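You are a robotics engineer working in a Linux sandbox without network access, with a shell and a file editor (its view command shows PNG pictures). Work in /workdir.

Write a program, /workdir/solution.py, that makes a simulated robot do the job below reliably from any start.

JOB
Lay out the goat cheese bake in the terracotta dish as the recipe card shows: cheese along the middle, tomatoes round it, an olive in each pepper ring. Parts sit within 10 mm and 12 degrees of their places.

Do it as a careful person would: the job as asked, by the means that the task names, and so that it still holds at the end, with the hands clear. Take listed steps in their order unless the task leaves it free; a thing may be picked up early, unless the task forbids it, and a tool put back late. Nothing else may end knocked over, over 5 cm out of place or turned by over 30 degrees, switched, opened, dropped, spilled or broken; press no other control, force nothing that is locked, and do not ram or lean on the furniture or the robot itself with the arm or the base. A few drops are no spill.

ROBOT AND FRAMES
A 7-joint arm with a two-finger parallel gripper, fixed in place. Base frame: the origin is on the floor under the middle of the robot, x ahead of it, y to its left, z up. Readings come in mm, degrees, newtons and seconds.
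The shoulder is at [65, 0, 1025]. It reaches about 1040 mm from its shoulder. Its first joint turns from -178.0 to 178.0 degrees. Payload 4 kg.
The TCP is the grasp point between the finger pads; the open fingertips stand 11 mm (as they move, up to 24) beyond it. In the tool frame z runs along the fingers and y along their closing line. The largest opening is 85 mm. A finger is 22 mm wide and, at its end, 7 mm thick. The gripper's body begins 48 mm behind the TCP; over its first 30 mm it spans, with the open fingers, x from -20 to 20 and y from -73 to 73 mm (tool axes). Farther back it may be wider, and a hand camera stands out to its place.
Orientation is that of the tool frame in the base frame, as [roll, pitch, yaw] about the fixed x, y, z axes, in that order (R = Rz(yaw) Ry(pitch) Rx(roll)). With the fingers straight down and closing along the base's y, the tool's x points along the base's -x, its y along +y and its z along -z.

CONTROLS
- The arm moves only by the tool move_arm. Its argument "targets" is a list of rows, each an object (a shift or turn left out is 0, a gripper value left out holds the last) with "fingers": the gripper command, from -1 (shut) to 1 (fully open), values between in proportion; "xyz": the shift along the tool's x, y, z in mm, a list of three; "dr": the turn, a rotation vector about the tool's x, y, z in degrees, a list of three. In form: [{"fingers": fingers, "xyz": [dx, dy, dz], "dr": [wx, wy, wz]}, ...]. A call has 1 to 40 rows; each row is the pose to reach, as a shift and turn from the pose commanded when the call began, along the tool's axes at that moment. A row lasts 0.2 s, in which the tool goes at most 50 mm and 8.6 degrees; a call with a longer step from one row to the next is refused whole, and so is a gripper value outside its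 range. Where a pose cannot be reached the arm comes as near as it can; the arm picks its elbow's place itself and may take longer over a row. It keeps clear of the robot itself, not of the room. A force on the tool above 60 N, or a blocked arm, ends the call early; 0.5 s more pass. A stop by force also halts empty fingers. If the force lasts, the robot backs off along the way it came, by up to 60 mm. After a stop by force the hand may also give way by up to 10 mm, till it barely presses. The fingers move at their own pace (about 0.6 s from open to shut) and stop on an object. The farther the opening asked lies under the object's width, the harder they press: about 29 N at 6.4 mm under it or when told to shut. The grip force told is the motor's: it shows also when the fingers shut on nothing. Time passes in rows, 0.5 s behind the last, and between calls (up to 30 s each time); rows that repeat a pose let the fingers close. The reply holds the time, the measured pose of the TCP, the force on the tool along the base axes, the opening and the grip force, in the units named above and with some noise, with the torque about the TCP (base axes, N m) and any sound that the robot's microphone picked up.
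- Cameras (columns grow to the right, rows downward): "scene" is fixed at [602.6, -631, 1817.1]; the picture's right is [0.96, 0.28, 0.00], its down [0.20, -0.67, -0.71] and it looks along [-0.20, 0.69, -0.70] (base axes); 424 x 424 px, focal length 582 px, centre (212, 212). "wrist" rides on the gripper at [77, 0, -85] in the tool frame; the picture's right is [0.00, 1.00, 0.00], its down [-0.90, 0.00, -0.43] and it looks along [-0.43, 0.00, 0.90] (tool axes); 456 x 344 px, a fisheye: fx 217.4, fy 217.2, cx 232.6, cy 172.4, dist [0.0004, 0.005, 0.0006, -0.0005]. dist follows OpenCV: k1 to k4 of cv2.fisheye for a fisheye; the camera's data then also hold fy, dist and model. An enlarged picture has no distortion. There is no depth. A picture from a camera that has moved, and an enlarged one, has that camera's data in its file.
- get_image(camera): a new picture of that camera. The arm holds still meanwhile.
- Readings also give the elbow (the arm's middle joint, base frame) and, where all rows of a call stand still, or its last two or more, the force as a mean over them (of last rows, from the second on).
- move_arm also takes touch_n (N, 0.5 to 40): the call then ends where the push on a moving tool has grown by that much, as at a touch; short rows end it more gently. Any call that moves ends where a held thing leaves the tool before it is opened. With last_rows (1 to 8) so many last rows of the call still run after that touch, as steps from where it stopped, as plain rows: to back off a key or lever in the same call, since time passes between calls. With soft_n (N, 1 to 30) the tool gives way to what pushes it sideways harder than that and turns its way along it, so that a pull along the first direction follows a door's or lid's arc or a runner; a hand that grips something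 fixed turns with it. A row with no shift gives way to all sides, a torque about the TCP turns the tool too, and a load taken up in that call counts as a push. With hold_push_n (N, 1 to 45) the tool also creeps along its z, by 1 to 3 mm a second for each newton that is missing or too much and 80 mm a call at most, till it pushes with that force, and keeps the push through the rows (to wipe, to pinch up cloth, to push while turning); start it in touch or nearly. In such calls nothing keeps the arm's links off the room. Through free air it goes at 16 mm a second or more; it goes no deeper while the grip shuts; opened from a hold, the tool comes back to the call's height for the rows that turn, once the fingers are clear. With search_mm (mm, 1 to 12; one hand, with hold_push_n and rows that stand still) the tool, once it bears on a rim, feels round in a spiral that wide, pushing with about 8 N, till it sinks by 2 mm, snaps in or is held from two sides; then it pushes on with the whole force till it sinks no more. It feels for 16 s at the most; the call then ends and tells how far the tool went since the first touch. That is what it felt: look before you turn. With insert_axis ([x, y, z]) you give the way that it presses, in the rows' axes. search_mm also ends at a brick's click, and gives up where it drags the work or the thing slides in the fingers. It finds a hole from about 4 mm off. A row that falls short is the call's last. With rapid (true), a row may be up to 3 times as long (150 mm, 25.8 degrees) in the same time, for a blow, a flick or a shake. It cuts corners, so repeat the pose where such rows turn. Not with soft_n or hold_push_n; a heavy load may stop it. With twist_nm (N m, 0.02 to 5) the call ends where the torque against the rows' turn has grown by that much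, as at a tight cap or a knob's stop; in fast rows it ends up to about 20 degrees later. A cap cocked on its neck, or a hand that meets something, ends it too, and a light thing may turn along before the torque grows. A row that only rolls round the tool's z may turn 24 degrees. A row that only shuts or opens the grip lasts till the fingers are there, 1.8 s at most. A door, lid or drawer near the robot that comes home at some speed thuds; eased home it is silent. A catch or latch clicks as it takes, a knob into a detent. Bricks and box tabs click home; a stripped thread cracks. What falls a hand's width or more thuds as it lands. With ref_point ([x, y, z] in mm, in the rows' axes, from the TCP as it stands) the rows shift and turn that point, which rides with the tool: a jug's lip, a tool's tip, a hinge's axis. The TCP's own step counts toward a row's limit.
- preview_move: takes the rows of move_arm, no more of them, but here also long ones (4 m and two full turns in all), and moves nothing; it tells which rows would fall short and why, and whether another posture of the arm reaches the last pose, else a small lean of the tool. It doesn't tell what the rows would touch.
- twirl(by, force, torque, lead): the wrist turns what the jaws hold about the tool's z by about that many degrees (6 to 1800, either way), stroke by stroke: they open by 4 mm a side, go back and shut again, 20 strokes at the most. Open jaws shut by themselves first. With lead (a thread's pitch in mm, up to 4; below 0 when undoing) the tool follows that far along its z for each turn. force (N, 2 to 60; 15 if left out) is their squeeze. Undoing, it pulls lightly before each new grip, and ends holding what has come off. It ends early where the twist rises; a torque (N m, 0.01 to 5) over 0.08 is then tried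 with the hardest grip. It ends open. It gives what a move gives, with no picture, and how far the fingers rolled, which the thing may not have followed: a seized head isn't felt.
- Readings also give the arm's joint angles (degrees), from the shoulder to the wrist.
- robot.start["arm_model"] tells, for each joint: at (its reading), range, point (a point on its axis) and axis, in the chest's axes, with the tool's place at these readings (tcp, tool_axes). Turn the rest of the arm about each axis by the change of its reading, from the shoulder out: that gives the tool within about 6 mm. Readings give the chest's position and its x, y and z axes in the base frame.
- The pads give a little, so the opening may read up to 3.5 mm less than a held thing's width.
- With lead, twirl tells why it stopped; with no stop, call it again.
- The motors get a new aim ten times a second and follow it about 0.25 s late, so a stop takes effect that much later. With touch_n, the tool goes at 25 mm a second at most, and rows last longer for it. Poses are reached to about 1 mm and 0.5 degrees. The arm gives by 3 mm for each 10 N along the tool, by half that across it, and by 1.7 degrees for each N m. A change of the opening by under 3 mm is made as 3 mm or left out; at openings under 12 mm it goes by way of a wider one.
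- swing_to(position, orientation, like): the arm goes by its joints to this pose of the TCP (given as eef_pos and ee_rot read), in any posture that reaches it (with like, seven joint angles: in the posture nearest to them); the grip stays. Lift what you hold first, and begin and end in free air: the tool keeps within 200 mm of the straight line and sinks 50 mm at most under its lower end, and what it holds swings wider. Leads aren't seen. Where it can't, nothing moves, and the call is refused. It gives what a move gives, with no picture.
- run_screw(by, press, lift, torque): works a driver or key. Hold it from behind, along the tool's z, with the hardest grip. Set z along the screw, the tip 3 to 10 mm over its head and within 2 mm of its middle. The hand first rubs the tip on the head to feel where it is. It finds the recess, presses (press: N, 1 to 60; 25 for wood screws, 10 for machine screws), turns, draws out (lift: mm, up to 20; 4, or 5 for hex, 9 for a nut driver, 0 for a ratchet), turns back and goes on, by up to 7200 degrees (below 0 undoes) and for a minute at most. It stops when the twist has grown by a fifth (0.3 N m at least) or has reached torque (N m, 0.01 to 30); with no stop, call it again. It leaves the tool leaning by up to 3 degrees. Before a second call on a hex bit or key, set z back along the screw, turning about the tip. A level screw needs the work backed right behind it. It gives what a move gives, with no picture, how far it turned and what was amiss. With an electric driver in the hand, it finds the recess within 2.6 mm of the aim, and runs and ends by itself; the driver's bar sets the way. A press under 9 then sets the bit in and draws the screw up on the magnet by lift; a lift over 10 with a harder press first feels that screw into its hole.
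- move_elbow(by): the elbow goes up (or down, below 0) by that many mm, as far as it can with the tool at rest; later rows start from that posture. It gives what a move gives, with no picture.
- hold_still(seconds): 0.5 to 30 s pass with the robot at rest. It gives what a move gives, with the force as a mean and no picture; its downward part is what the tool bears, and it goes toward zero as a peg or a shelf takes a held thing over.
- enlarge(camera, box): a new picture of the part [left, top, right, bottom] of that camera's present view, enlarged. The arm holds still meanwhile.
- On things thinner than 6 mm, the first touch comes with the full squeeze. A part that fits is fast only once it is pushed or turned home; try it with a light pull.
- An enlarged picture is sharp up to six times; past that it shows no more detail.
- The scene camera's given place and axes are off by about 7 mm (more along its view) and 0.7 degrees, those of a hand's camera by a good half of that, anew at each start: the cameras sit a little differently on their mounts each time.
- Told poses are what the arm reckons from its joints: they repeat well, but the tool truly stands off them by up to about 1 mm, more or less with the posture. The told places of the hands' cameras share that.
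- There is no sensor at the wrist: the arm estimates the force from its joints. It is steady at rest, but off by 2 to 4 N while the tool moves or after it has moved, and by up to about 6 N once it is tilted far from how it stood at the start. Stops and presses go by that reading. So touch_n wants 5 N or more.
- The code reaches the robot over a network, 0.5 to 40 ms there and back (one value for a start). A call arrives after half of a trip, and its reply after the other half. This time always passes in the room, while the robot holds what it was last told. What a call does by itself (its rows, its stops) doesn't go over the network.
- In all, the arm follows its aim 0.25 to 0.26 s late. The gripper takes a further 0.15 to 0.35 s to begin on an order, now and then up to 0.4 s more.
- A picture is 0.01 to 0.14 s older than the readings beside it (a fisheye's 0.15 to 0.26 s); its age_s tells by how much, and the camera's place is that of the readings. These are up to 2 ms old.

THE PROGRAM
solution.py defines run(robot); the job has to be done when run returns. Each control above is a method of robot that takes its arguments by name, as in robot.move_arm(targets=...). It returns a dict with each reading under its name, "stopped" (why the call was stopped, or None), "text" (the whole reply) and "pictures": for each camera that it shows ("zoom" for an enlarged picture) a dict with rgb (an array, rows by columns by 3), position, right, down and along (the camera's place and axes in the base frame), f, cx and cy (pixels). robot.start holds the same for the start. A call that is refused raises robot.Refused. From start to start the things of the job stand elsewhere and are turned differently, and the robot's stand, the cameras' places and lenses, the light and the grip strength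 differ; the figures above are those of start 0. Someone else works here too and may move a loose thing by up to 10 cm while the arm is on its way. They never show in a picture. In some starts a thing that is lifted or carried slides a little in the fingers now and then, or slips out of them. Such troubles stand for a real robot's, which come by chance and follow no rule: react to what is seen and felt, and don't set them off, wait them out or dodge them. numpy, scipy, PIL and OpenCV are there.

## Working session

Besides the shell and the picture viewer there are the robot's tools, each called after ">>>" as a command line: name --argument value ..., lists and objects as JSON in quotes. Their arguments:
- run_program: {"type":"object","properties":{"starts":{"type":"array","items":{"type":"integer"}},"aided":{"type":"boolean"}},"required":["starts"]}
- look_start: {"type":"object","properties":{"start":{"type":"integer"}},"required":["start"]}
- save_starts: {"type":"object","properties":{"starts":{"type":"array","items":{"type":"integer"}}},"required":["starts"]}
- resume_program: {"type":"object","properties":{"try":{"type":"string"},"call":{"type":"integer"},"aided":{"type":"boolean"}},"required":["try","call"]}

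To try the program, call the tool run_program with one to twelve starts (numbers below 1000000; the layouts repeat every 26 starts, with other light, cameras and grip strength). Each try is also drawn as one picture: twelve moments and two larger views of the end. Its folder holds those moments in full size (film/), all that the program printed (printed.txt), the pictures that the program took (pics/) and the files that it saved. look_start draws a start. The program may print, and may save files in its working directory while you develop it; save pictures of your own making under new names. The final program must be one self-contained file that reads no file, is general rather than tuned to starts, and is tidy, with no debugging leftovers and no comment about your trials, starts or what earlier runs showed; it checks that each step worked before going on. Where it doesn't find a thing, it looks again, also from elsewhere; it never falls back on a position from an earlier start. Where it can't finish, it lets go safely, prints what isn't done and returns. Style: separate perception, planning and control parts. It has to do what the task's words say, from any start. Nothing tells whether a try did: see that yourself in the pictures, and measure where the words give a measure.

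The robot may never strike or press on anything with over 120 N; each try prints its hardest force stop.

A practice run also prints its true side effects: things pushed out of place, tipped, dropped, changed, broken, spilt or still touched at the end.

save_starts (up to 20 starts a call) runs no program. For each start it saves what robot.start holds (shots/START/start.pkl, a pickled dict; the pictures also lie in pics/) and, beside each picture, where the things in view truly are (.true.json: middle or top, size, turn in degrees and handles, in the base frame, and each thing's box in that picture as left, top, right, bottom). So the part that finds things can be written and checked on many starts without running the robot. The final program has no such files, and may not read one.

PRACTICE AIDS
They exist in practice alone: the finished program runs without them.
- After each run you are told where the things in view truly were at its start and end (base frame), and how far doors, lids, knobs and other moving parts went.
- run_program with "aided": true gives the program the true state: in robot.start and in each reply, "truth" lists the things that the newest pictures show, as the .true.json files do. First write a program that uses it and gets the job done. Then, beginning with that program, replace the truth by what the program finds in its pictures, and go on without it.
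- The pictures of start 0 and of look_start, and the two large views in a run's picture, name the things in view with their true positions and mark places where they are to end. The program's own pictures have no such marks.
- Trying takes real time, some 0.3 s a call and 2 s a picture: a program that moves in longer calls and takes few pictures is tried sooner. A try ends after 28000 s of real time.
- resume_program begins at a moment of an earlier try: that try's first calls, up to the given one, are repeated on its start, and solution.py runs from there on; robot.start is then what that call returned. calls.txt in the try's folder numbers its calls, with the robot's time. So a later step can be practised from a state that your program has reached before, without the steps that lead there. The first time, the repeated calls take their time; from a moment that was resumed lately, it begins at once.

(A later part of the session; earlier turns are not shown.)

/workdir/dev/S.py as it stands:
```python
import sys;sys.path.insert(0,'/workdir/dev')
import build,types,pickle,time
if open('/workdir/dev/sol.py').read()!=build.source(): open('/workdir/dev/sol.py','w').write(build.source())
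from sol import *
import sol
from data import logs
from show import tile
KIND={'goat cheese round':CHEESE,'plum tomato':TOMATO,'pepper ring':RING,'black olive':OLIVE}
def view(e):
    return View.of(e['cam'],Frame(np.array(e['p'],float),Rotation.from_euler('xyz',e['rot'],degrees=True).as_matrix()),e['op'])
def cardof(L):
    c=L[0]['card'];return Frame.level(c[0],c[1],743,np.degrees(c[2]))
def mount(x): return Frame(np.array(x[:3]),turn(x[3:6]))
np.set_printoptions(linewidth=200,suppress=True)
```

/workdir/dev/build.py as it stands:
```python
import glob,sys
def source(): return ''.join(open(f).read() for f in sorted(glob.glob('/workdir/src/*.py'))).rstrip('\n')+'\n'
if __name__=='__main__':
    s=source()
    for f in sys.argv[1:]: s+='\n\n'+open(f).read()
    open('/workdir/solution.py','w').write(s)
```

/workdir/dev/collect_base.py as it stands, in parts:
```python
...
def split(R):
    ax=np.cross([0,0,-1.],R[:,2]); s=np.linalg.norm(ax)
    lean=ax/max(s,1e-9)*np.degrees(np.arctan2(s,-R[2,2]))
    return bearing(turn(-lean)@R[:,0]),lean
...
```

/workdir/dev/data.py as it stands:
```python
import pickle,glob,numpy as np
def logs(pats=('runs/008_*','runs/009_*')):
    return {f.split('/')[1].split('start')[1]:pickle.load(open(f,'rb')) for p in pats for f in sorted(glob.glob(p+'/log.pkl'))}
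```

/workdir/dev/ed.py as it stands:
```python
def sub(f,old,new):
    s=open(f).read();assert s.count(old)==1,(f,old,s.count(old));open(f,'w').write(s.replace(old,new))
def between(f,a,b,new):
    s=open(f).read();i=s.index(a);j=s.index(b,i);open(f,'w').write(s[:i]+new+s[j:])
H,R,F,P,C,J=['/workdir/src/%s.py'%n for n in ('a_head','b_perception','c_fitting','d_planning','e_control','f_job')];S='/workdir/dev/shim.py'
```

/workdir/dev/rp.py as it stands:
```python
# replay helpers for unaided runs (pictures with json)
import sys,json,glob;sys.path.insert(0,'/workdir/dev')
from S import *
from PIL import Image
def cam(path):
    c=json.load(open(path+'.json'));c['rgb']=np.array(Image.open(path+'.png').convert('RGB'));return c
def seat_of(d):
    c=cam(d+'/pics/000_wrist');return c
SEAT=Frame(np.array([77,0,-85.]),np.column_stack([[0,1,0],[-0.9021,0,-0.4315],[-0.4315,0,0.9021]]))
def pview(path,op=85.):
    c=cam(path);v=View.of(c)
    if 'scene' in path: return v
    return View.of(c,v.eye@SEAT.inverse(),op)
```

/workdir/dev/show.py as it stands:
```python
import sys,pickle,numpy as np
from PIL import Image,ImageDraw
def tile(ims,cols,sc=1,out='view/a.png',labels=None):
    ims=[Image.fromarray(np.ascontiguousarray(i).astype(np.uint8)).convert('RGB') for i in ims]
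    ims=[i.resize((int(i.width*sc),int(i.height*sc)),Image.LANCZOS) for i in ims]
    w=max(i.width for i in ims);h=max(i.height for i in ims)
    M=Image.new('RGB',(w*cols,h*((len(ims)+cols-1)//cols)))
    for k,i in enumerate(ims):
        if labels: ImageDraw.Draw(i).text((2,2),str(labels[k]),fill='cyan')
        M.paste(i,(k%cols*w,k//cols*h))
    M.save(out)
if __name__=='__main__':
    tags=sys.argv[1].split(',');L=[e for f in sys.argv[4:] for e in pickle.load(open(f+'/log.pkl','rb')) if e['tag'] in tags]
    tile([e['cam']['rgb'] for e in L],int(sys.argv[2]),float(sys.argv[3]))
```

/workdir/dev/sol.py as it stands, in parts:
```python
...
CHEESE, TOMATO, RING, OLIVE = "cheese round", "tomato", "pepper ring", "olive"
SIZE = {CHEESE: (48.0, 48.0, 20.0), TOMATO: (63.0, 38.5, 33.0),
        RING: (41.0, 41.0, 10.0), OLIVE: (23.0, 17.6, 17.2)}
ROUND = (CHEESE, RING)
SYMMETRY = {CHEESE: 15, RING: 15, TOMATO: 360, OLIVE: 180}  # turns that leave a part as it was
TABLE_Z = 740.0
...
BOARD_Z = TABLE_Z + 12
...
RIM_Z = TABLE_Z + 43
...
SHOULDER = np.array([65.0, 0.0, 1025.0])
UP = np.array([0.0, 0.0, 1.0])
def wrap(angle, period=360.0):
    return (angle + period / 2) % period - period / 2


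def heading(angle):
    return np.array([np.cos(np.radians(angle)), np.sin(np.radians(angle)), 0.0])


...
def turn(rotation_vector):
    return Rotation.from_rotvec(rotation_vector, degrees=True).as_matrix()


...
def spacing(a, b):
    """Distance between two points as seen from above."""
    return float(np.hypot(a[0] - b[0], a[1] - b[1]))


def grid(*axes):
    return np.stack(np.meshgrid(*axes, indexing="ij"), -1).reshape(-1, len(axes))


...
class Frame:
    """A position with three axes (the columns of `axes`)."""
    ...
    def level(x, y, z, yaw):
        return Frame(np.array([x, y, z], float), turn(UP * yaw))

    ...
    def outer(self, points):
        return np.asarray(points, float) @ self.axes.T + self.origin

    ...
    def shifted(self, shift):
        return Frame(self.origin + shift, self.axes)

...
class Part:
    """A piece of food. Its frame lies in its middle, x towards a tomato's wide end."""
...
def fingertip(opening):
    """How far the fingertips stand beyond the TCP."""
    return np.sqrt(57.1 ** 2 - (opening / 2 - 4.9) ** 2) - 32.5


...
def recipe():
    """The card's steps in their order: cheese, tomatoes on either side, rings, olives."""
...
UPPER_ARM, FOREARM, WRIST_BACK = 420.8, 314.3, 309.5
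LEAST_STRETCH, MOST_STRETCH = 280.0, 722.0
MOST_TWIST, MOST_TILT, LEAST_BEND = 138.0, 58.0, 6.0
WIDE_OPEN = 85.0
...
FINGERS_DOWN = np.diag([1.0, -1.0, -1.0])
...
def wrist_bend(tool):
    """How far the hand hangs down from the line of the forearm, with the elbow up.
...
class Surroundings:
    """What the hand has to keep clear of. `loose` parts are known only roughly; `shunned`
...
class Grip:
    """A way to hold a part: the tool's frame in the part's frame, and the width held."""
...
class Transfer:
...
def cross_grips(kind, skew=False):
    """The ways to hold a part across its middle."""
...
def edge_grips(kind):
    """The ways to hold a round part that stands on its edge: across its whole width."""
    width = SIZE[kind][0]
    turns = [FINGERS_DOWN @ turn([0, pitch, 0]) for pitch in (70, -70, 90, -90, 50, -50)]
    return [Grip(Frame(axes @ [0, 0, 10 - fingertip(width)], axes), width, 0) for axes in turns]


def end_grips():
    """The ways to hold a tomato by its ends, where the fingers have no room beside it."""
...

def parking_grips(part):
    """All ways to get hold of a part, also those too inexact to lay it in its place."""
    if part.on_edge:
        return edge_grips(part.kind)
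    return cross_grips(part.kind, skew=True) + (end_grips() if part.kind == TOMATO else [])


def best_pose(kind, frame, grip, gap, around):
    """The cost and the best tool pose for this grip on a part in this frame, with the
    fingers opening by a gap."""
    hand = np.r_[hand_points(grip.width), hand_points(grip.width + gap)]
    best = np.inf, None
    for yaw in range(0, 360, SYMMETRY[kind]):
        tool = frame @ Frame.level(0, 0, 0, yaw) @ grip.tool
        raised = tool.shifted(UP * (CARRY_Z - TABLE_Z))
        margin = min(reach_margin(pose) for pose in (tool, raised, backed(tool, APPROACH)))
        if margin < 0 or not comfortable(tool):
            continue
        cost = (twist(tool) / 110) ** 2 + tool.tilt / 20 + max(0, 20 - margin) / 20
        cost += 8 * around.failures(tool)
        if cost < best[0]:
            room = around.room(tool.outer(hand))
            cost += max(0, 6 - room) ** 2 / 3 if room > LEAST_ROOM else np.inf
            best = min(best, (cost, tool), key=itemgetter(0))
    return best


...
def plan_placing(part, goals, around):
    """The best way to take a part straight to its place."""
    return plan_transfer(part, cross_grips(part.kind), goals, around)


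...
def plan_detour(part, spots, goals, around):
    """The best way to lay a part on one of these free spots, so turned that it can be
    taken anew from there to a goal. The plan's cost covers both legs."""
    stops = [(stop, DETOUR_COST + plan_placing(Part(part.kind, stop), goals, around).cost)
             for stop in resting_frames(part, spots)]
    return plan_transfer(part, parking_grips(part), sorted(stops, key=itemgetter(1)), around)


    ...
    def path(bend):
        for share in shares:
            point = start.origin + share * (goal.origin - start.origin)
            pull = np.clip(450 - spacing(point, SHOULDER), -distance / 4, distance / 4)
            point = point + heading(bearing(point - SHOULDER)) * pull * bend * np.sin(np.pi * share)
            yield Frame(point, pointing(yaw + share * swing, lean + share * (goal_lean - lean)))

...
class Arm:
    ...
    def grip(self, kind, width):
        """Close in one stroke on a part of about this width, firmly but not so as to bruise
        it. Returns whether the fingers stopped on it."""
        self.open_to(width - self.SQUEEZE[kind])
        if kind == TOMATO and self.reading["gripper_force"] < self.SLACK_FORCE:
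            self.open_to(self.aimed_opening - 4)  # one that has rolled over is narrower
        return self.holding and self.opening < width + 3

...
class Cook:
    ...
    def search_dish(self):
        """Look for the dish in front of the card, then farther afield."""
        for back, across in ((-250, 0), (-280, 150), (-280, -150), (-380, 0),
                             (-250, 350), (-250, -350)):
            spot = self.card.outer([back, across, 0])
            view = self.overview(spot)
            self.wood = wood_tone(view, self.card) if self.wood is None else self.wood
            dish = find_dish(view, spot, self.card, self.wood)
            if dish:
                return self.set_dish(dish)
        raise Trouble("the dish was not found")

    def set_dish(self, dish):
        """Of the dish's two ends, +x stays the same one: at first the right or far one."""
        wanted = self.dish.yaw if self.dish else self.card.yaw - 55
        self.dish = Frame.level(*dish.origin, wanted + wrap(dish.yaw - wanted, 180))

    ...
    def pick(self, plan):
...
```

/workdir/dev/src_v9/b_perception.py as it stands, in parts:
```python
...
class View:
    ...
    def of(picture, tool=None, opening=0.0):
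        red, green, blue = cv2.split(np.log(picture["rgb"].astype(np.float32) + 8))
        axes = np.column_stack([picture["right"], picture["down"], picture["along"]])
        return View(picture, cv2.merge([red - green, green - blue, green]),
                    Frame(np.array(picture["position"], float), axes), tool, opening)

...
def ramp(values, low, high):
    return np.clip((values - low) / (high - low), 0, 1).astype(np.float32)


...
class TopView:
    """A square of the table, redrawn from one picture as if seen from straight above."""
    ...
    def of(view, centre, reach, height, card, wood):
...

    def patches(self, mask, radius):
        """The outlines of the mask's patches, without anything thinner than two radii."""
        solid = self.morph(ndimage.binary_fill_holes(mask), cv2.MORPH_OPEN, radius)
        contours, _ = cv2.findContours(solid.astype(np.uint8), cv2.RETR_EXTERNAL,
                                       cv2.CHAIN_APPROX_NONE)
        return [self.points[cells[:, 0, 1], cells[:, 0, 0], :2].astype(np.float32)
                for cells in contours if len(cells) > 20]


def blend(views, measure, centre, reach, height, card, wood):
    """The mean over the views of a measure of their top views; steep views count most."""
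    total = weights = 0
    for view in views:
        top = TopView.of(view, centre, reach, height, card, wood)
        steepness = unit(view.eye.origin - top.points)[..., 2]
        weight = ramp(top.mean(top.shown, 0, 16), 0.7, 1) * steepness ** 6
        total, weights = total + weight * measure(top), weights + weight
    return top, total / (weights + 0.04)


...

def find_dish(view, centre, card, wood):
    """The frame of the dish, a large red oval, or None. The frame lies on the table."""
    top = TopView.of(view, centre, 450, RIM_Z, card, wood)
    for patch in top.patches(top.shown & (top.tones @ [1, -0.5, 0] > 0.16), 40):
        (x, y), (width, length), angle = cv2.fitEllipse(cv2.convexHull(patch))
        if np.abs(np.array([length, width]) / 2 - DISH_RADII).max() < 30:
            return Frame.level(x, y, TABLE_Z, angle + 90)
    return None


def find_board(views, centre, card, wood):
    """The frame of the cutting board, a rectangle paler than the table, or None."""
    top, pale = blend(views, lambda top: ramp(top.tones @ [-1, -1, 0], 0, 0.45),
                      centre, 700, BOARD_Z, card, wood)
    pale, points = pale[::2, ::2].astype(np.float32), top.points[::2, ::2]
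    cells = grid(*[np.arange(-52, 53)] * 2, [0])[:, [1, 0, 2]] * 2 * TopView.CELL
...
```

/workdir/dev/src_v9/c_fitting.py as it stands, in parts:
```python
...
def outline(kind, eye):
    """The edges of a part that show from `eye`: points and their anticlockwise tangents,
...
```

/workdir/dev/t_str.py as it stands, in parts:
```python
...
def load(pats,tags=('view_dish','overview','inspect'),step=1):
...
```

```bash
cd /workdir && export OMP_NUM_THREADS=1 OPENBLAS_NUM_THREADS=1; grep -n "patches" src/*.py; cat dev/ed.py; python3 - <<'E'
import sys;sys.path.insert(0,'/workdir/dev')
from ed import *
s=open(R).read()
a=s.index('    def patches(self');b=s.index('def blend(')
s=s[:a]+'''    def outlined(self, image, distance, least):
        """The level frame in which the image best fills an outline, or None if the score
        is too low. distance(frame, points) tells how far points lie outside the outline."""
        image, points = image[::2, ::2].astype(np.float32), self.points[::2, ::2].reshape(-1, 3)
        cells = grid(*[np.arange(-52, 53)] * 2, [0])[:, [1, 0, 2]] * 2 * TopView.CELL
        best, frame = least, None
        for yaw in range(0, 180, 3):
            outside = distance(Frame.level(0, 0, 0, yaw), cells).reshape(105, 105)
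            border = -np.sign(outside) * (np.abs(outside) < 14)
            scores = cv2.filter2D(image, -1, 2 * border / np.abs(border).sum())
            if scores.max() > best:
                best, frame = scores.max(), Frame.level(*points[scores.argmax()], yaw)
        return frame


'''+s[b:]
a=s.index('def find_dish(')
s=s[:a]+'''def find_dish(view, centre, card, wood):
    """The frame of the dish's rim, a large red oval, or None. Some of it may be hidden."""
    top = TopView.of(view, centre, 450, RIM_Z, card, wood)
    red = np.where(top.shown, ramp(top.tones @ [1, -0.5, 0], 0.06, 0.22), 0.5)
    return top.outlined(red, rim_distance, 0.5)


def find_board(views, centre, card, wood):
    """The frame of the cutting board, a rectangle paler than the table, or None."""
    top, pale = blend(views, lambda top: ramp(top.tones @ [-1, -1, 0], 0, 0.45),
                      centre, 700, BOARD_Z, card, wood)
    return top.outlined(pale, board_distance, 0.25)


'''
open(R,'w').write(s)
sub(J,'''        """Look for the dish in front of the card, then farther afield."""
        for back, across in ((-250, 0), (-280, 150), (-280, -150), (-380, 0),
                             (-250, 350), (-250, -350)):
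            spot = self.card.outer([back, across, 0])
            view''','''        """Look for the dish where it was last seen, in front of the card, and farther afield."""
        spots = self.card.outer([(-250, 0, 0), (-280, 150, 0), (-280, -150, 0), (-380, 0, 0),
                                 (-250, 350, 0), (-250, -350, 0)])
        for spot in [self.dish.origin, *spots] if self.dish else spots:
            view''')
sub(J,'''        """Of the dish's two ends, +x stays the same one: at first the right or far one."""
        wanted = self.dish.yaw if self.dish else self.card.yaw - 55
        self.dish = Frame.level(*dish.origin, wanted + wrap(dish.yaw - wanted, 180))''','''        """The dish's frame lies on the table. Of the two ends, +x stays the same one: at
        first the right or far one."""
        wanted = self.dish.yaw if self.dish else self.card.yaw - 55
        self.dish = Frame.level(*dish.origin[:2], TABLE_Z, wanted + wrap(dish.yaw - wanted, 180))''')
E
tail -c 200 src/b_perception.py | cat -A | tail -4; head -3 src/c_fitting.py; tail -c 100 dev/src_v9/b_perception.py | cat -A
```

```text
src/b_perception.py:218:    def patches(self, mask, radius):
src/b_perception.py:219:        """The outlines of the mask's patches, without anything thinner than two radii."""
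src/b_perception.py:273:    for patch in top.patches(top.shown & (top.tones @ [1, -0.5, 0] > 0.16), 40):
def sub(f,old,new):
    s=open(f).read();assert s.count(old)==1,(f,old,s.count(old));open(f,'w').write(s.replace(old,new))
def between(f,a,b,new):
    s=open(f).read();i=s.index(a);j=s.index(b,i);open(f,'w').write(s[:i]+new+s[j:])
H,R,F,P,C,J=['/workdir/src/%s.py'%n for n in ('a_head','b_perception','c_fitting','d_planning','e_control','f_job')];S='/workdir/dev/shim.py'
                      centre, 700, BOARD_Z, card, wood)$
    return top.outlined(pale, board_distance, 0.25)$
$
$
# ======================================================================================
# Perception: fitting outlines
# ======================================================================================
 board = scores.max(), Frame.level(*points.reshape(-1, 3)[scores.argmax()], yaw)$
    return board$
$
$
```

```bash
cd /workdir && export OMP_NUM_THREADS=1 OPENBLAS_NUM_THREADS=1; python3 - <<'E'
import sys;sys.path.insert(0,'/workdir/dev')
from ed import *
between(P,'def parking_grips(part):','def best_pose(','''def reaching_grips(kind):
    """The ways to hold a part that lies far off: the hand leans well over, and the lower
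    corners of the pads pass beneath the part's middle, close to the table."""
    length, breadth, height = SIZE[kind]
    found = []
    for angle, pitch in product(range(0, SYMMETRY[kind], 90 if kind == TOMATO else 15),
                                (-48, -40, -32, 32, 40, 48)):
        axes = turn(UP * (angle + 90)) @ FINGERS_DOWN @ turn([0, pitch, 0])
        width = np.linalg.norm(heading(angle) * [length, breadth, 0])
        inset = min(height / 2 - 1.5, 12) / (abs(axes[2, 0]) + abs(axes[2, 2]))
        offset = [np.copysign(11 - inset, axes[2, 0]), 0, inset - fingertip(width)]
        found.append(Grip(Frame(axes @ offset, axes), width, 8 + 6 * (width / breadth - 1)))
    return found


def parking_grips(part):
    """All ways to get hold of a part, also those too inexact to lay it in its place."""
    if part.on_edge:
        return edge_grips(part.kind)
    return (cross_grips(part.kind, skew=True) + (end_grips() if part.kind == TOMATO else [])
            + (reaching_grips(part.kind) if spacing(part.centre, SHOULDER) > FAR_OFF else []))


''')
sub(P,'LEAST_STRETCH, MOST_STRETCH = 280.0, 722.0\n','LEAST_STRETCH, MOST_STRETCH, FAR_OFF = 280.0, 722.0, 800.0\n')
E
cat > dev/far.py <<'E'
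import sys;sys.path.insert(0,'/workdir/dev')
from S import *
card=Frame.level(573,473,743,43);dish=Frame.level(410,368,740,-40)
ar=Surroundings(card,dish,Frame.level(621,32,752,-52))
vac=[(359,145,740),(655,194,752),(620,150,752),(533,94,752),(263,211,740),(430,90,740),(740,184,740),(666,-60,752)]
for kind in SIZE:
    pl=[p for p in recipe() if p.kind==kind][0];goals=[(dish@pl.frame.shifted(UP*(6 if kind==OLIVE else 0)),0)]
    for d in (820,850,880,910,940,960,980):
        row=[]
        for yaw in ((0,) if kind in ROUND else (0,45,90)):
            p=Part(kind,Frame.level(65+d,0,740+SIZE[kind][2]/2,yaw));t=time.process_time()
            spots=sorted([np.array(v,float) for v in vac],key=lambda s:spacing(s,p.centre))[:4]
            a=plan_placing(p,goals,ar);b=plan_detour(p,spots,goals,ar)
            row.append('%5.1f/%5.1f'%(a.cost,b.cost)+(' tilt %2.0f w %.0f bend %2.0f put bend %2.0f'%(b.pick.tilt,b.grip.width,wrist_bend(b.pick),wrist_bend(b.put)) if b.cost<np.inf else '')+' %.0fs'%(time.process_time()-t))
        print(kind[:6],d,' | '.join(row))
E
python3 dev/far.py
```

```text
cheese 820   7.0/ 12.8 tilt 24 w 48 bend 44 put bend 12 0s
cheese 850   8.0/ 13.8 tilt 24 w 48 bend 53 put bend 12 0s
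cheese 880  10.8/ 16.6 tilt 32 w 48 bend 39 put bend  9 0s
cheese 910   inf/ 18.5 tilt 40 w 48 bend 29 put bend  6 0s
cheese 940   inf/ 19.3 tilt 48 w 48 bend 18 put bend  6 0s
cheese 960   inf/  inf 0s
cheese 980   inf/  inf 0s
tomato 820   9.7/ 15.4 tilt 24 w 38 bend 44 put bend 11 0s |  22.3/ 16.6 tilt 26 w 39 bend 46 put bend  9 0s |  58.5/ 19.3 tilt 24 w 63 bend 45 put bend 22 0s
tomato 850  13.3/ 18.7 tilt 32 w 38 bend 32 put bend 12 0s |  37.5/ 19.6 tilt 33 w 39 bend 42 put bend  8 0s |   inf/ 21.1 tilt 32 w 63 bend 32 put bend 12 0s
tomato 880  13.7/ 19.1 tilt 32 w 38 bend 40 put bend 12 0s |   inf/ 46.5 tilt 31 w 39 bend 44 put bend 31 0s |   inf/ 21.7 tilt 32 w 63 bend 41 put bend 12 0s
tomato 910   inf/ 20.2 tilt 40 w 38 bend 29 put bend 16 0s |   inf/  inf 0s |   inf/ 24.2 tilt 40 w 63 bend 30 put bend 25 0s
tomato 940   inf/ 21.0 tilt 48 w 38 bend 18 put bend  9 0s |   inf/  inf 0s |   inf/ 25.0 tilt 48 w 63 bend 19 put bend 22 0s
tomato 960   inf/  inf 0s |   inf/  inf 0s |   inf/  inf 0s
tomato 980   inf/  inf 0s |   inf/  inf 0s |   inf/  inf 0s
pepper 820   9.1/ 15.0 tilt 24 w 41 bend 43 put bend 12 0s
pepper 850  10.0/ 15.9 tilt 24 w 41 bend 52 put bend 12 0s
pepper 880   inf/ 18.0 tilt 32 w 41 bend 42 put bend  9 0s
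pepper 910   inf/ 18.5 tilt 40 w 41 bend 29 put bend  6 0s
pepper 940   inf/ 19.2 tilt 48 w 41 bend 18 put bend  6 0s
pepper 960   inf/  inf 0s
pepper 980   inf/  inf 0s
olive 820   9.8/ 15.5 tilt 24 w 17 bend 44 put bend 10 0s |  15.2/ 17.1 tilt 24 w 18 bend 54 put bend 11 0s |  27.6/ 19.6 tilt 32 w 22 bend 38 put bend  9 1s
olive 850  10.6/ 16.4 tilt 24 w 17 bend 53 put bend 10 0s |  24.3/ 18.7 tilt 32 w 19 bend 36 put bend 14 0s |   inf/ 19.9 tilt 32 w 23 bend 36 put bend  9 0s
olive 880   inf/ 18.8 tilt 32 w 18 bend 41 put bend 12 0s |  25.4/ 19.5 tilt 40 w 19 bend 25 put bend 14 0s |   inf/ 20.7 tilt 32 w 23 bend 41 put bend 12 0s
olive 910   inf/ 19.3 tilt 40 w 18 bend 29 put bend 16 0s |   inf/ 20.1 tilt 40 w 19 bend 33 put bend 14 0s |   inf/ 21.1 tilt 40 w 23 bend 29 put bend 16 0s
olive 940   inf/ 20.1 tilt 48 w 18 bend 18 put bend  9 0s |   inf/ 20.9 tilt 48 w 19 bend 23 put bend  7 0s |   inf/ 21.8 tilt 48 w 23 bend 18 put bend  9 0s
olive 960   inf/ 21.0 tilt 48 w 18 bend 25 put bend  9 0s |   inf/ 22.0 tilt 48 w 20 bend 25 put bend 23 0s |   inf/ 22.8 tilt 48 w 23 bend 25 put bend  9 0s
olive 980   inf/  inf 0s |   inf/  inf 0s |   inf/  inf 0s
```

```bash
cd /workdir && python3 dev/build.py dev/shim.py
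```

```text
(no output)
```

>>> run_program --starts '[67,71]' --aided true

```text
start 67: the program ran to its end; ended at 1074 s after 694 calls; force stops 0; side effects: none; picture: runs/074_start67/film.png
truly, at the start (base frame, mm): terracotta dish middle [410.0, 368.0, 762.0], turned -40.0 degrees; plum tomato middle [94.0, 617.0, 760.0], turned 38.0 degrees; plum tomato middle [146.0, 544.0, 760.0], turned 45.0 degrees; plum tomato middle [164.0, 666.0, 760.0], turned 42.0 degrees; plum tomato middle [216.0, 592.0, 760.0], turned 29.0 degrees; plum tomato middle [233.0, 715.0, 760.0], turned 30.0 degrees; plum tomato middle [285.0, 642.0, 760.0], turned 44.0 degrees; goat cheese round middle [359.0, 145.0, 750.0], turned -34.0 degrees; pepper ring middle [655.0, 194.0, 757.0], turned 106.0 degrees; black olive middle [620.0, 150.0, 760.0], turned -101.0 degrees; goat cheese round middle [533.0, 94.0, 762.0], turned -153.0 degrees; pepper ring middle [263.0, 211.0, 745.0], turned 123.0 degrees; black olive middle [430.0, 90.0, 748.0], turned 116.0 degrees; goat cheese round middle [740.0, 184.0, 750.0], turned 14.0 degrees; pepper ring middle [666.0, -60.0, 757.0], turned -160.0 degrees; black olive middle [795.0, 2.0, 749.0], turned 47.0 degrees
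truly, at the end (base frame, mm): terracotta dish middle [410.0, 368.0, 762.0], turned -40.0 degrees; plum tomato middle [320.0, 377.0, 768.0], turned -59.0 degrees; plum tomato middle [388.0, 453.0, 768.0], turned -26.0 degrees; plum tomato middle [502.0, 358.0, 768.0], turned -59.0 degrees; plum tomato middle [453.0, 414.0, 768.0], turned -44.0 degrees; plum tomato middle [370.0, 322.0, 768.0], turned -43.0 degrees; plum tomato middle [431.0, 282.0, 768.0], turned -25.0 degrees; goat cheese round middle [368.0, 405.0, 761.0], turned -15.0 degrees; pepper ring middle [457.0, 325.0, 776.0], turned 140.0 degrees; black olive middle [371.0, 404.0, 781.0], turned -47.0 degrees; goat cheese round middle [457.0, 328.0, 761.0], turned -167.0 degrees; pepper ring middle [366.0, 403.0, 776.0], turned 156.0 degrees; black olive middle [411.0, 367.0, 780.0], turned -48.0 degrees; goat cheese round middle [410.0, 366.0, 761.0], turned -12.0 degrees; pepper ring middle [410.0, 366.0, 776.0], turned 118.0 degrees; black olive middle [455.0, 325.0, 780.0], turned 140.0 degrees
Trying again: the fingers did not get hold of the olive.
The bake is laid out.

start 71: the program ran to its end; ended at 638 s after 446 calls; force stops 0; side effects: none; picture: runs/074_start71/film.png
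truly, at the start (base frame, mm): terracotta dish middle [362.0, 333.0, 762.0], turned 21.0 degrees; plum tomato middle [81.0, 548.0, 760.0], turned 68.0 degrees; plum tomato middle [162.0, 509.0, 760.0], turned 74.0 degrees; plum tomato middle [117.0, 624.0, 760.0], turned 71.0 degrees; plum tomato middle [199.0, 586.0, 760.0], turned 58.0 degrees; plum tomato middle [154.0, 701.0, 760.0], turned 60.0 degrees; plum tomato middle [235.0, 663.0, 760.0], turned 74.0 degrees; goat cheese round middle [678.0, 106.0, 762.0], turned -123.0 degrees; pepper ring middle [788.0, 213.0, 745.0], turned -111.0 degrees; black olive middle [431.0, 117.0, 748.0], turned -63.0 degrees; goat cheese round middle [670.0, -88.0, 757.0], turned -100.0 degrees; pepper ring middle [609.0, 285.0, 745.0], turned -54.0 degrees; black olive middle [528.0, -26.0, 748.0], turned -67.0 degrees; goat cheese round middle [834.0, 48.0, 750.0], turned -88.0 degrees; pepper ring middle [588.0, 188.0, 755.0], turned -166.0 degrees; black olive middle [735.0, 262.0, 748.0], turned 27.0 degrees
truly, at the end (base frame, mm): terracotta dish middle [362.0, 333.0, 762.0], turned 21.0 degrees; plum tomato middle [449.0, 311.0, 768.0], turned 37.0 degrees; plum tomato middle [386.0, 274.0, 768.0], turned 21.0 degrees; plum tomato middle [273.0, 356.0, 768.0], turned 38.0 degrees; plum tomato middle [413.0, 409.0, 768.0], turned 4.0 degrees; plum tomato middle [312.0, 258.0, 768.0], turned 3.0 degrees; plum tomato middle [340.0, 392.0, 768.0], turned 21.0 degrees; goat cheese round middle [362.0, 333.0, 761.0], turned -87.0 degrees; pepper ring middle [306.0, 311.0, 776.0], turned -75.0 degrees; black olive middle [306.0, 311.0, 780.0], turned 20.0 degrees; goat cheese round middle [415.0, 356.0, 761.0],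 turned -21.0 degrees; pepper ring middle [363.0, 332.0, 776.0], turned -32.0 degrees; black olive middle [420.0, 353.0, 780.0], turned 16.0 degrees; goat cheese round middle [308.0, 306.0, 761.0], turned 52.0 degrees; pepper ring middle [418.0, 354.0, 776.0], turned -88.0 degrees; black olive middle [364.0, 332.0, 780.0], turned 22.0 degrees
Trying again: the tomato has moved.
The bake is laid out.
```

```bash
cd /workdir; cat dev/tr.py; grep -v "#" runs/074_start67/trace.txt | grep -E "FILL|TROUBLE|RESULT|plan_|END|measure_mount|measure_dish" | cut -c1-170 | awk 'NR<12 || NR>50' | head -130
```

```text
import sys,re
d,a,b=sys.argv[1],float(sys.argv[2]),float(sys.argv[3])
for l in open(f'/workdir/runs/{d}/trace.txt'):
    t=float(l.split()[0])
    if a<=t<=b and not re.search(r'find_parts|recheck_part| pic ' if len(sys.argv)<5 else sys.argv[4],l):
        l=re.sub(r'F \[[^,]*, [^,]*, ([^\]]*)\]',r'Fz\1',l);l=re.sub(r' j7 \S+','',l);l=re.sub(r' +',' ',l).replace('move_arm','mv').replace('hold_still 0','hs').replace(', ',' ')
        print(l.rstrip()[:170])
  30.4 measure_mount [-4.1  1.9 -1.5] [-0.32 -0.58  1.15] [412.9 366.2] -41.4 | err [ 2.9 -1.8] -1.4 sup 0.56
  42.3 ==== FILL cheese round at (-60, 0) in the dish after call 25
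  60.2 plan_transfer w 48.0 open 64.0 cost 0.0/0.0 pick tilt 0 tw 4 put tilt 0 tw -5 room 28.2 21.5 nb 2
  76.4 measure_dish [410.  367.4] -41.2 | err [ 0.  -0.6] -1.2 sup 0.79
  87.1 measure_dish [412.6 366.9] -41.4 | err [ 2.6 -1.1] -1.4 sup 0.88
  88.9 RESULT cheese round at (-60, 0) in the dish [4.5 0. ]
  88.9 ==== FILL cheese round at (0, 0) in the dish after call 50
  95.5 plan_transfer w 48.0 open 64.0 cost 0.0/0.7 pick tilt 0 tw 0 put tilt 0 tw -58 room 21.2 10.6 nb 2
 112.2 measure_dish [411.4 367.3] -41.2 | err [ 1.4 -0.7] -1.2 sup 0.70
 124.5 measure_dish [412.5 366.8] -41.4 | err [ 2.5 -1.2] -1.4 sup 0.91
 126.3 RESULT cheese round at (0, 0) in the dish [0.7 0. ]
 481.7 measure_dish [409.6 367.7] -41.4 | err [-0.4 -0.3] -1.4 sup 0.82
 491.4 measure_dish [412.3 366.8] -41.9 | err [ 2.3 -1.2] -1.9 sup 0.92
 493.2 RESULT pepper ring at (-60, 0) in the dish [4.2 0. ]
 493.2 ==== FILL pepper ring at (0, 0) in the dish after call 305
 499.4 plan_transfer w 41.0 open 57.0 cost 0.0/0.2 pick tilt 0 tw 6 put tilt 0 tw -43 room 19.7 8.4 nb 0
 518.4 measure_dish [412.4 366.6] -42.7 | err [ 2.4 -1.4] -2.7 sup 0.68
 528.7 measure_dish [412.4 366.6] -41.9 | err [ 2.4 -1.4] -1.9 sup 0.90
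 530.5 RESULT pepper ring at (0, 0) in the dish [0.8 0. ]
 530.5 ==== FILL pepper ring at (60, 0) in the dish after call 331
 535.3 plan_transfer w 41.0 open 57.0 cost 0.0/0.0 pick tilt 0 tw -3 put tilt 0 tw 9 room 19.7 5.7 nb 1
 551.9 measure_dish [412.8 368.9] -42.1 | err [2.8 0.9] -2.1 sup 0.76
 561.6 measure_dish [412.6 366.4] -41.9 | err [ 2.6 -1.6] -1.9 sup 0.92
 563.5 RESULT pepper ring at (60, 0) in the dish [3.9 0. ]
 563.5 ==== FILL olive at (-60, 0) in the dish after call 356
 568.3 plan_transfer w 17.6 open 33.6 cost 0.0/4.3 pick tilt 0 tw 63 put tilt 0 tw 89 room 26.5 5.1 nb 0
 586.0 measure_dish [408.4 366.7] -41.9 | err [-1.6 -1.3] -1.9 sup 0.92
 597.9 measure_dish [412.5 366.8] -41.9 | err [ 2.5 -1.2] -1.9 sup 0.84
 599.7 RESULT olive at (-60, 0) in the dish [7.3 3. ]
 599.7 ==== FILL olive at (-60, 0) in the dish after call 381
 604.2 plan_transfer NONE
 604.2 plan_detour 4 NONE
 604.2 plan_transfer w 17.6 open 25.6 cost 0.0/2.0 pick tilt 0 tw 79 put tilt 0 tw -11 room 6.5 22.3 nb 0
 604.2 plan_transfer w 41.0 open 49.0 cost 0.0/1.9 pick tilt 0 tw 37 put tilt 0 tw 0 room 5.6 9.2 nb 1
 604.2 plan_transfer NONE
 604.2 plan_transfer NONE
 604.2 plan_transfer NONE
 604.2 plan_transfer w 17.6 open 25.6 cost 0.0/2.0 pick tilt 0 tw 79 put tilt 0 tw -11 room 6.5 22.3 nb 0
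 604.2 plan_transfer w 41.0 open 49.0 cost 0.0/1.9 pick tilt 0 tw 37 put tilt 0 tw 0 room 5.6 9.2 nb 1
 604.2 plan_transfer NONE
 621.2 plan_transfer w 41.0 open 49.0 cost 0.0/2.3 pick tilt 0 tw -38 put tilt 0 tw 0 room 4.5 9.2 nb 2
 651.3 plan_transfer w 17.6 open 33.6 cost 0.0/0.5 pick tilt 0 tw 78 put tilt 0 tw -11 room 6.0 22.3 nb 3
 683.1 measure_dish [412.6 366.6] -42.0 | err [ 2.6 -1.4] -2.0 sup 0.91
 685.0 RESULT olive at (-60, 0) in the dish None
 685.0 ==== FILL pepper ring at (-60, 0) in the dish after call 430
 690.0 plan_transfer w 41.0 open 57.0 cost 0.0/0.0 pick tilt 0 tw 0 put tilt 0 tw -5 room 19.7 6.3 nb 1
 707.1 measure_dish [409.8 367.3] -41.5 | err [-0.2 -0.7] -1.5 sup 0.79
 717.0 measure_dish [412.5 366.9] -41.9 | err [ 2.5 -1.1] -1.9 sup 0.90
 718.8 RESULT pepper ring at (-60, 0) in the dish [1.7 0. ]
 718.8 ==== FILL olive at (-60, 0) in the dish after call 455
 726.0 plan_transfer w 17.6 open 33.6 cost 0.0/4.0 pick tilt 0 tw -15 put tilt 0 tw 88 room 26.5 5.1 nb 1
 744.4 measure_dish [408.5 366.8] -42.0 | err [-1.5 -1.2] -2.0 sup 0.89
 756.4 measure_dish [412.5 366.4] -41.9 | err [ 2.5 -1.6] -1.9 sup 0.90
 758.2 RESULT olive at (-60, 0) in the dish [6. 3.]
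 758.2 ==== FILL olive at (-60, 0) in the dish after call 481
 762.8 RESULT olive at (-60, 0) in the dish [7.3 4.1]
 762.8 ==== FILL olive at (0, 0) in the dish after call 486
 767.2 plan_transfer w 17.6 open 33.6 cost 0.0/4.5 pick tilt 0 tw 84 put tilt 0 tw -85 room 9.4 5.1 nb 0
 789.1 measure_dish [411.5 366.7] -42.1 | err [ 1.5 -1.3] -2.1 sup 0.75
 800.8 measure_dish [412.5 366.9] -41.9 | err [ 2.5 -1.1] -1.9 sup 0.91
 802.6 RESULT olive at (0, 0) in the dish [5.9 3. ]
 802.6 ==== FILL olive at (0, 0) in the dish after call 513
 806.8 plan_transfer NONE
 806.8 plan_detour 4 w 22.7 open 38.7 cost 19.0/64.9 pick tilt 26 tw 29 put tilt 26 tw -37 room 4.1 17.0 nb 0
 824.6 TROUBLE the fingers did not get hold of the olive
 828.8 measure_dish [412.4 366.4] -41.9 | err [ 2.4 -1.6] -1.9 sup 0.90
 830.6 ==== FILL olive at (0, 0) in the dish after call 533
 835.0 plan_transfer NONE
 835.0 plan_detour 4 NONE
 835.0 plan_transfer NONE
 835.0 plan_transfer w 17.6 open 33.6 cost 0.0/0.4 pick tilt 0 tw -68 put tilt 0 tw -11 room 13.4 22.3 nb 0
 835.0 plan_transfer w 41.0 open 57.0 cost 0.0/0.2 pick tilt 0 tw -46 put tilt 0 tw 4 room 8.5 9.2 nb 1
 835.0 plan_transfer NONE
 835.0 plan_transfer NONE
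 835.0 plan_transfer NONE
 835.0 plan_transfer w 17.6 open 33.6 cost 0.0/0.4 pick tilt 0 tw -68 put tilt 0 tw -11 room 13.4 22.3 nb 0
 835.0 plan_transfer w 41.0 open 57.0 cost 0.0/0.2 pick tilt 0 tw -46 put tilt 0 tw 4 room 8.5 9.2 nb 1
 835.0 plan_transfer NONE
 835.0 plan_transfer NONE
 835.0 plan_transfer NONE
 859.9 plan_transfer w 41.0 open 57.0 cost 0.0/0.2 pick tilt 0 tw 44 put tilt 0 tw 4 room 7.5 9.2 nb 1
 889.5 plan_transfer w 17.6 open 33.6 cost 0.0/0.4 pick tilt 0 tw -64 put tilt 0 tw -14 room 15.2 9.5 nb 2
 918.8 measure_dish [412.6 366.7] -42.0 | err [ 2.6 -1.3] -2.0 sup 0.90
 920.6 RESULT olive at (0, 0) in the dish None
 920.6 ==== FILL pepper ring at (0, 0) in the dish after call 581
 925.7 plan_transfer w 41.0 open 57.0 cost 0.0/0.2 pick tilt 0 tw 4 put tilt 0 tw -43 room 19.7 9.2 nb 1
 942.5 measure_dish [412.5 366.6] -42.6 | err [ 2.5 -1.4] -2.6 sup 0.67
 953.0 measure_dish [412.3 367. ] -41.9 | err [ 2.3 -1. ] -1.9 sup 0.89
 954.8 RESULT pepper ring at (0, 0) in the dish [0.5 0. ]
 954.8 ==== FILL olive at (0, 0) in the dish after call 606
 959.9 plan_transfer w 17.6 open 33.6 cost 0.0/4.1 pick tilt 0 tw -4 put tilt 0 tw -85 room 5.3 5.1 nb 0
 975.5 measure_dish [411.4 366.6] -41.9 | err [ 1.4 -1.4] -1.9 sup 0.76
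 987.4 measure_dish [412.4 366.7] -42.0 | err [ 2.4 -1.3] -2.0 sup 0.87
 989.2 RESULT olive at (0, 0) in the dish [5.7 3. ]
 989.2 ==== FILL olive at (0, 0) in the dish after call 631
 993.6 RESULT olive at (0, 0) in the dish [1.5 8.8]
 993.6 ==== FILL olive at (60, 0) in the dish after call 636
 999.0 plan_transfer w 17.3 open 25.3 cost 8.0/49.0 pick tilt 24 tw -101 put tilt 24 tw -64 room -4.0 13.2 nb 0
 999.0 plan_detour 4 w 21.8 open 37.8 cost 6.9/19.3 pick tilt 8 tw -54 put tilt 8 tw 48 room 6.2 25.2 nb 0
1032.9 measure_dish [412.8 366.6] -41.9 | err [ 2.8 -1.4] -1.9 sup 0.87
1034.7 RESULT olive at (60, 0) in the dish None
1034.7 ==== FILL olive at (60, 0) in the dish after call 662
1039.5 plan_transfer w 17.6 open 33.6 cost 0.0/3.9 pick tilt 0 tw -30 put tilt 0 tw -78 room 26.5 5.1 nb 0
1055.1 measure_dish [412.3 367.9] -41.7 | err [ 2.3 -0.1] -1.7 sup 0.94
1066.7 measure_dish [412.5 366.9] -41.9 | err [ 2.5 -1.1] -1.9 sup 0.86
1068.5 RESULT olive at (60, 0) in the dish [6.8 3. ]
1068.5 ==== FILL olive at (60, 0) in the dish after call 687
1072.6 RESULT olive at (60, 0) in the dish [0.9 0.6]
1074.0 END worst 7.5 8.0 : c4/0 c2/0 c2/0 t3/2 t3/2 t4/4 t1/2 t3/2 t1/3 p4/0 p2/0 p5/0 o8/7r22 o1/8 o5/0r53
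```

```bash
cd /workdir && export OMP_NUM_THREADS=1 OPENBLAS_NUM_THREADS=1; grep -h measure_mount runs/0[4-7]*/trace.txt | cut -c8-130 | tail -45; cat > dev/cal.py <<'E'
import sys;sys.path.insert(0,'/workdir/dev')
from rp import *
import os
def sets():
    if os.path.exists('/workdir/dev/cal.pkl'): return pickle.load(open('/workdir/dev/cal.pkl','rb'))
    out={}
    for f in sorted(glob.glob('/workdir/runs/*/log.pkl')):
        if int(f.split('/')[-2][:3])<30: continue
        try: L=pickle.load(open(f,'rb'))
        except Exception: continue
        C=[e for e in L if e['tag']=='calibrate'][:5]
        T=[t for e in C for t in (e.get('truth') or []) if 'dish' in t['name']]
        if len(C)==5 and T: out[f.split('/')[-2].split('start')[1]]=(C,T[0])
    pickle.dump(out,open('/workdir/dev/cal.pkl','wb'));return out
if __name__=='__main__':
    print(len(sets()))
E
time python3 dev/cal.py
```

```text
measure_mount [-0.5 -3.8 -6.2] [-0.13  0.3  -0.  ] [343.  257.4] -46.9 | err [ 1.  -0.6] 0.1 sup 0.78
measure_mount [-2.   1.8  0.1] [ 0.3  -0.66  0.04] [351.8 396.8] 61.4 | err [-0.2 -0.2] 0.4 sup 0.72
measure_mount [-0.1 -0.4  0.4] [-0.35 -0.11  0.33] [355.4 266.1] 61.8 | err [-0.6  0.1] -0.2 sup 0.60
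measure_mount [ 2.6 -1.  -4.9] [-0.56 -0.39  0.26] [349.5 432.4] -50.5 | err [ 0.5 -0.6] 0.5 sup 0.53
measure_mount [ 1.   3.4 -3.1] [ 0.04 -0.67 -0.08] [495.   81.1] -89.0 | err [-1.  -0.9] 0.0 sup 0.51
measure_mount [0.1 2.  7.3] [ 0.22 -0.34  0.16] [408.8 367.8] -40.0 | err [-1.2 -0.2] -0.0 sup 0.65
measure_mount [ 0.8 -2.  -6.3] [ 0.29 -0.13  0.16] [333.3 388.3] -44.3 | err [0.3 0.3] -0.3 sup 0.77
measure_mount [-0.2  0.2 -0.9] [0.1  0.09 0.18] [309.5 412.1] -45.7 | err [ 0.5 -0.9] 0.3 sup 0.67
measure_mount [ 2.   1.7 -3.2] [-0.39  0.16 -0.32] [355.  357.7] -44.5 | err [0.  0.7] -0.5 sup 0.67
measure_mount [-3.8 12.8  1. ] [ 2.19  0.54 -0.18] [377.8 339.6] 30.3 | err [15.8  6.6] 9.3 sup 0.19
measure_mount [ 2.8 -2.7  3.1] [ 0.24 -0.24  0.01] [362.9 332.5] 21.2 | err [ 0.9 -0.5] 0.2 sup 0.59
measure_mount [ 0.8 -2.7 -3.9] [-0.07 -0.03  0.12] [447.5 506.4] -49.4 | err [ 0.5 -0.6] -0.4 sup 0.68
measure_mount [ 2.5  1.1 -6.4] [ 0.25 -0.44  0.31] [272.1 443.4] 46.8 | err [ 1.1 -0.6] -0.2 sup 0.73
measure_mount [-0.1  1.8  6.1] [ 0.33 -0.08  0.15] [343.4 258.5] -46.7 | err [1.4 0.5] 0.3 sup 0.70
measure_mount [0.6 3.6 1.3] [0.02 0.49 0.61] [352.  397.9] 61.4 | err [-0.   0.9] 0.4 sup 0.67
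measure_mount [-2.8 -5.6  6. ] [-0.51 -0.08 -0.41] [346.8 432.5] -50.6 | err [-2.2 -0.5] 0.4 sup 0.56
measure_mount [ 0.7 -0.6 -2.2] [-0.17  0.12 -0.18] [370.4 380.9] -43.9 | err [ 0.4 -1.1] 0.1 sup 0.84
measure_mount [ 2.1  2.1 -3.1] [-0.33  0.11 -0.25] [355.  357.6] -44.5 | err [-0.   0.6] -0.5 sup 0.66
measure_mount [ 5.4 -2.8  1.3] [-0.18 -0.28 -0.77] [358.6 432.2] -55.4 | err [-1.4  0.2] 0.6 sup 0.72
measure_mount [ 2.6  1.3 -3.5] [-0.44 -0.01 -0.11] [354.9 357.7] -44.5 | err [-0.1  0.7] -0.5 sup 0.66
measure_mount [-1.5 11.8 -1.3] [ 2.06 -0.15  0.23] [375.7 337.9] 28.5 | err [13.7  4.9] 7.5 sup 0.20
measure_mount [ 1.8 -1.1  3.8] [ 0.5  -0.1  -0.04] [362.9 333. ] 21.3 | err [ 0.9 -0. ] 0.3 sup 0.61
measure_mount [ 2.1  1.3 -6.1] [ 0.31 -0.37  0.3 ] [272.2 443.6] 46.9 | err [ 1.2 -0.4] -0.1 sup 0.79
measure_mount [0.4 2.1 6.2] [ 0.37 -0.2   0.19] [343.1 258.4] -46.8 | err [1.1 0.4] 0.2 sup 0.71
measure_mount [-2.1  0.   2.4] [ 0.15 -0.21 -0.01] [441.1 420.9] 59.5 | err [-0.9 -0.1] 0.5 sup 0.65
measure_mount [ 1.9  4.1 -3. ] [ 0.02  0.31 -0.13] [358.5 360.2] 52.5 | err [0.5 0.2] 0.5 sup 0.65
measure_mount [-0.8  2.5  5.1] [-0.08  0.17 -0.04] [320.7 468.2] -2.5 | err [0.7 1.2] -0.5 sup 0.67
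measure_mount [-2.8 -1.   2.1] [ 0.06 -0.12  0.26] [258.1 513.8] 47.4 | err [-0.9 -1.2] -0.6 sup 0.73
measure_mount [-2.3 -2.3 -5.1] [-0.5  -0.07 -0.05] [351.4 501.6] -44.2 | err [-0.6  1.6] -0.2 sup 0.68
measure_mount [ 2.7  2.5 -2.7] [-0.   -0.15  0.23] [369.6 381.1] -43.9 | err [-0.4 -0.9] 0.1 sup 0.68
measure_mount [-0.9 -0.3  1. ] [-0.24 -0.24  0.17] [375.7 366.4] -40.6 | err [0.7 0.4] 0.4 sup 0.74
measure_mount [ 5.3 -1.   2.1] [ 0.15 -0.42 -0.36] [358.1 432.2] -55.7 | err [-1.9  0.2] 0.3 sup 0.69
measure_mount [-2.2 -0.3 -4.9] [-0.15  0.01  0.52] [321.2 468.2] -2.8 | err [1.2 1.2] -0.8 sup 0.66
measure_mount [1.9 1.1 8.2] [-0.19 -0.11  0.08] [309.6 411.5] -45.7 | err [ 0.6 -1.5] 0.3 sup 0.77
measure_mount [0.2 1.4 1.9] [ 0.04  0.05 -0.21] [385.4 402.8] -43.6 | err [-0.6 -0.2] 0.4 sup 0.71
measure_mount [ 0.8 -0.9 -2.4] [-0.2   0.1  -0.16] [370.4 381.1] -43.9 | err [ 0.4 -0.9] 0.1 sup 0.81
measure_mount [-1.1  0.2 -0. ] [ 0.14 -0.12 -0.49] [410.5 368.7] -39.7 | err [0.5 0.7] 0.3 sup 0.54
measure_mount [ 2.5  1.  -4.4] [ 0.    0.24 -0.06] [351.2 500.8] -44.3 | err [-0.8  0.8] -0.3 sup 0.74
measure_mount [-1.6  0.9 -3.6] [0.07 0.32 0.3 ] [319.6 467.3] -2.8 | err [-0.4  0.3] -0.8 sup 0.50
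measure_mount [-3.6  1.5 -0.4] [ 0.44 -0.02 -0.18] [336.5 440. ] 57.3 | err [-0.5 -1. ] 0.3 sup 0.67
measure_mount [-2.1 -1.5 -0.6] [-0.12 -0.   -0.27] [410.5 368.3] -39.8 | err [0.5 0.3] 0.2 sup 0.62
measure_mount [1.9 1.6 8.3] [-0.11 -0.09 -0.02] [309.6 411.7] -45.6 | err [ 0.6 -1.3] 0.4 sup 0.79
measure_mount [-0.9  3.   5.2] [-0.02  0.17  0.09] [320.7 468.1] -2.6 | err [0.7 1.1] -0.6 sup 0.69
measure_mount [-4.1  1.9 -1.5] [-0.32 -0.58  1.15] [412.9 366.2] -41.4 | err [ 2.9 -1.8] -1.4 sup 0.56
measure_mount [-0.4  3.4  2.2] [ 0.35 -0.19  0.12] [361.3 332.8] 21.2 | err [-0.7 -0.2] 0.2 sup 0.57
12
real	0m0.956s
user	0m0.662s
sys	0m0.131s
```

```bash
cd /workdir && export OMP_NUM_THREADS=1 OPENBLAS_NUM_THREADS=1; cat > dev/cal.py <<'E'
import sys;sys.path.insert(0,'/workdir/dev')
from rp import *
import os,re
UN={57:(317,329,149),58:(443,419,56),59:(337,441,-123),60:(360,432,-56),61:(356,266,-118),62:(407,503,-49),63:(386,403,-44),64:(491,81,180),65:(349,433,-51),66:(496,82,-89),67:(410,368,-40),68:(333,388,-44),69:(309,413,-46),70:(356,357,-45),71:(362,333,21),72:(447,507,-49),73:(271,444,47),74:(342,258,133)}
def sets():
    if os.path.exists('/workdir/dev/cal2.pkl'): return pickle.load(open('/workdir/dev/cal2.pkl','rb'))
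    out={}
    for d in sorted(glob.glob('/workdir/runs/0*_start*')):
        n,s=int(d.split('/')[-1][:3]),int(d.split('start')[1])
        Z=sorted(glob.glob(d+'/pics/*_zoom.json'))[:5]
        if n<30 or len(Z)<5 or not os.path.exists(Z[0][:-5]+'.png'): continue
        if n in (72,73): t=UN[s]
        elif os.path.exists(d+'/trace.txt'):
            m=re.search(r'measure_mount \[.*?\] \[.*?\] \[(.*?)\] (\S+) \| err \[(.*?)\] (\S+)',open(d+'/trace.txt').read())
            if not m: continue
            t=np.r_[[float(x) for x in m[1].split()],float(m[2])]-np.r_[[float(x) for x in m[3].split()],float(m[4])]
        else: continue
        out[d.split('/')[-1]]=([z[:-5] for z in Z],np.array(t,float))
    pickle.dump(out,open('/workdir/dev/cal2.pkl','wb'));return out
if __name__=='__main__':
    S=sets();print(len(S),list(S))
E
python3 dev/cal.py | cut -c1-1500
```

```text
83 ['030_start1', '030_start10', '030_start11', '030_start12', '030_start13', '030_start14', '030_start16', '030_start4', '030_start5', '030_start6', '030_start8', '030_start9', '034_start12', '034_start17', '034_start19', '034_start21', '034_start22', '034_start23', '042_start12', '042_start17', '042_start19', '042_start21', '042_start22', '042_start23', '045_start35', '045_start39', '045_start40', '045_start41', '045_start42', '045_start43', '045_start44', '045_start45', '045_start46', '045_start47', '045_start48', '045_start49', '046_start13', '046_start3', '046_start44', '046_start8', '047_start44', '047_start45', '047_start47', '047_start48', '047_start50', '047_start51', '047_start52', '047_start53', '047_start54', '047_start55', '047_start56', '047_start8', '052_start0', '052_start17', '060_start11', '060_start3', '061_start15', '061_start2', '061_start26', '061_start7', '070_start15', '070_start17',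 '070_start52', '072_start57', '072_start58', '072_start59', '072_start60', '072_start61', '072_start62', '073_start63', '073_start64', '073_start65', '073_start66', '073_start67', '073_start68', '073_start69', '073_start70', '073_start71', '073_start72', '073_start73', '073_start74', '074_start67', '074_start71']
```

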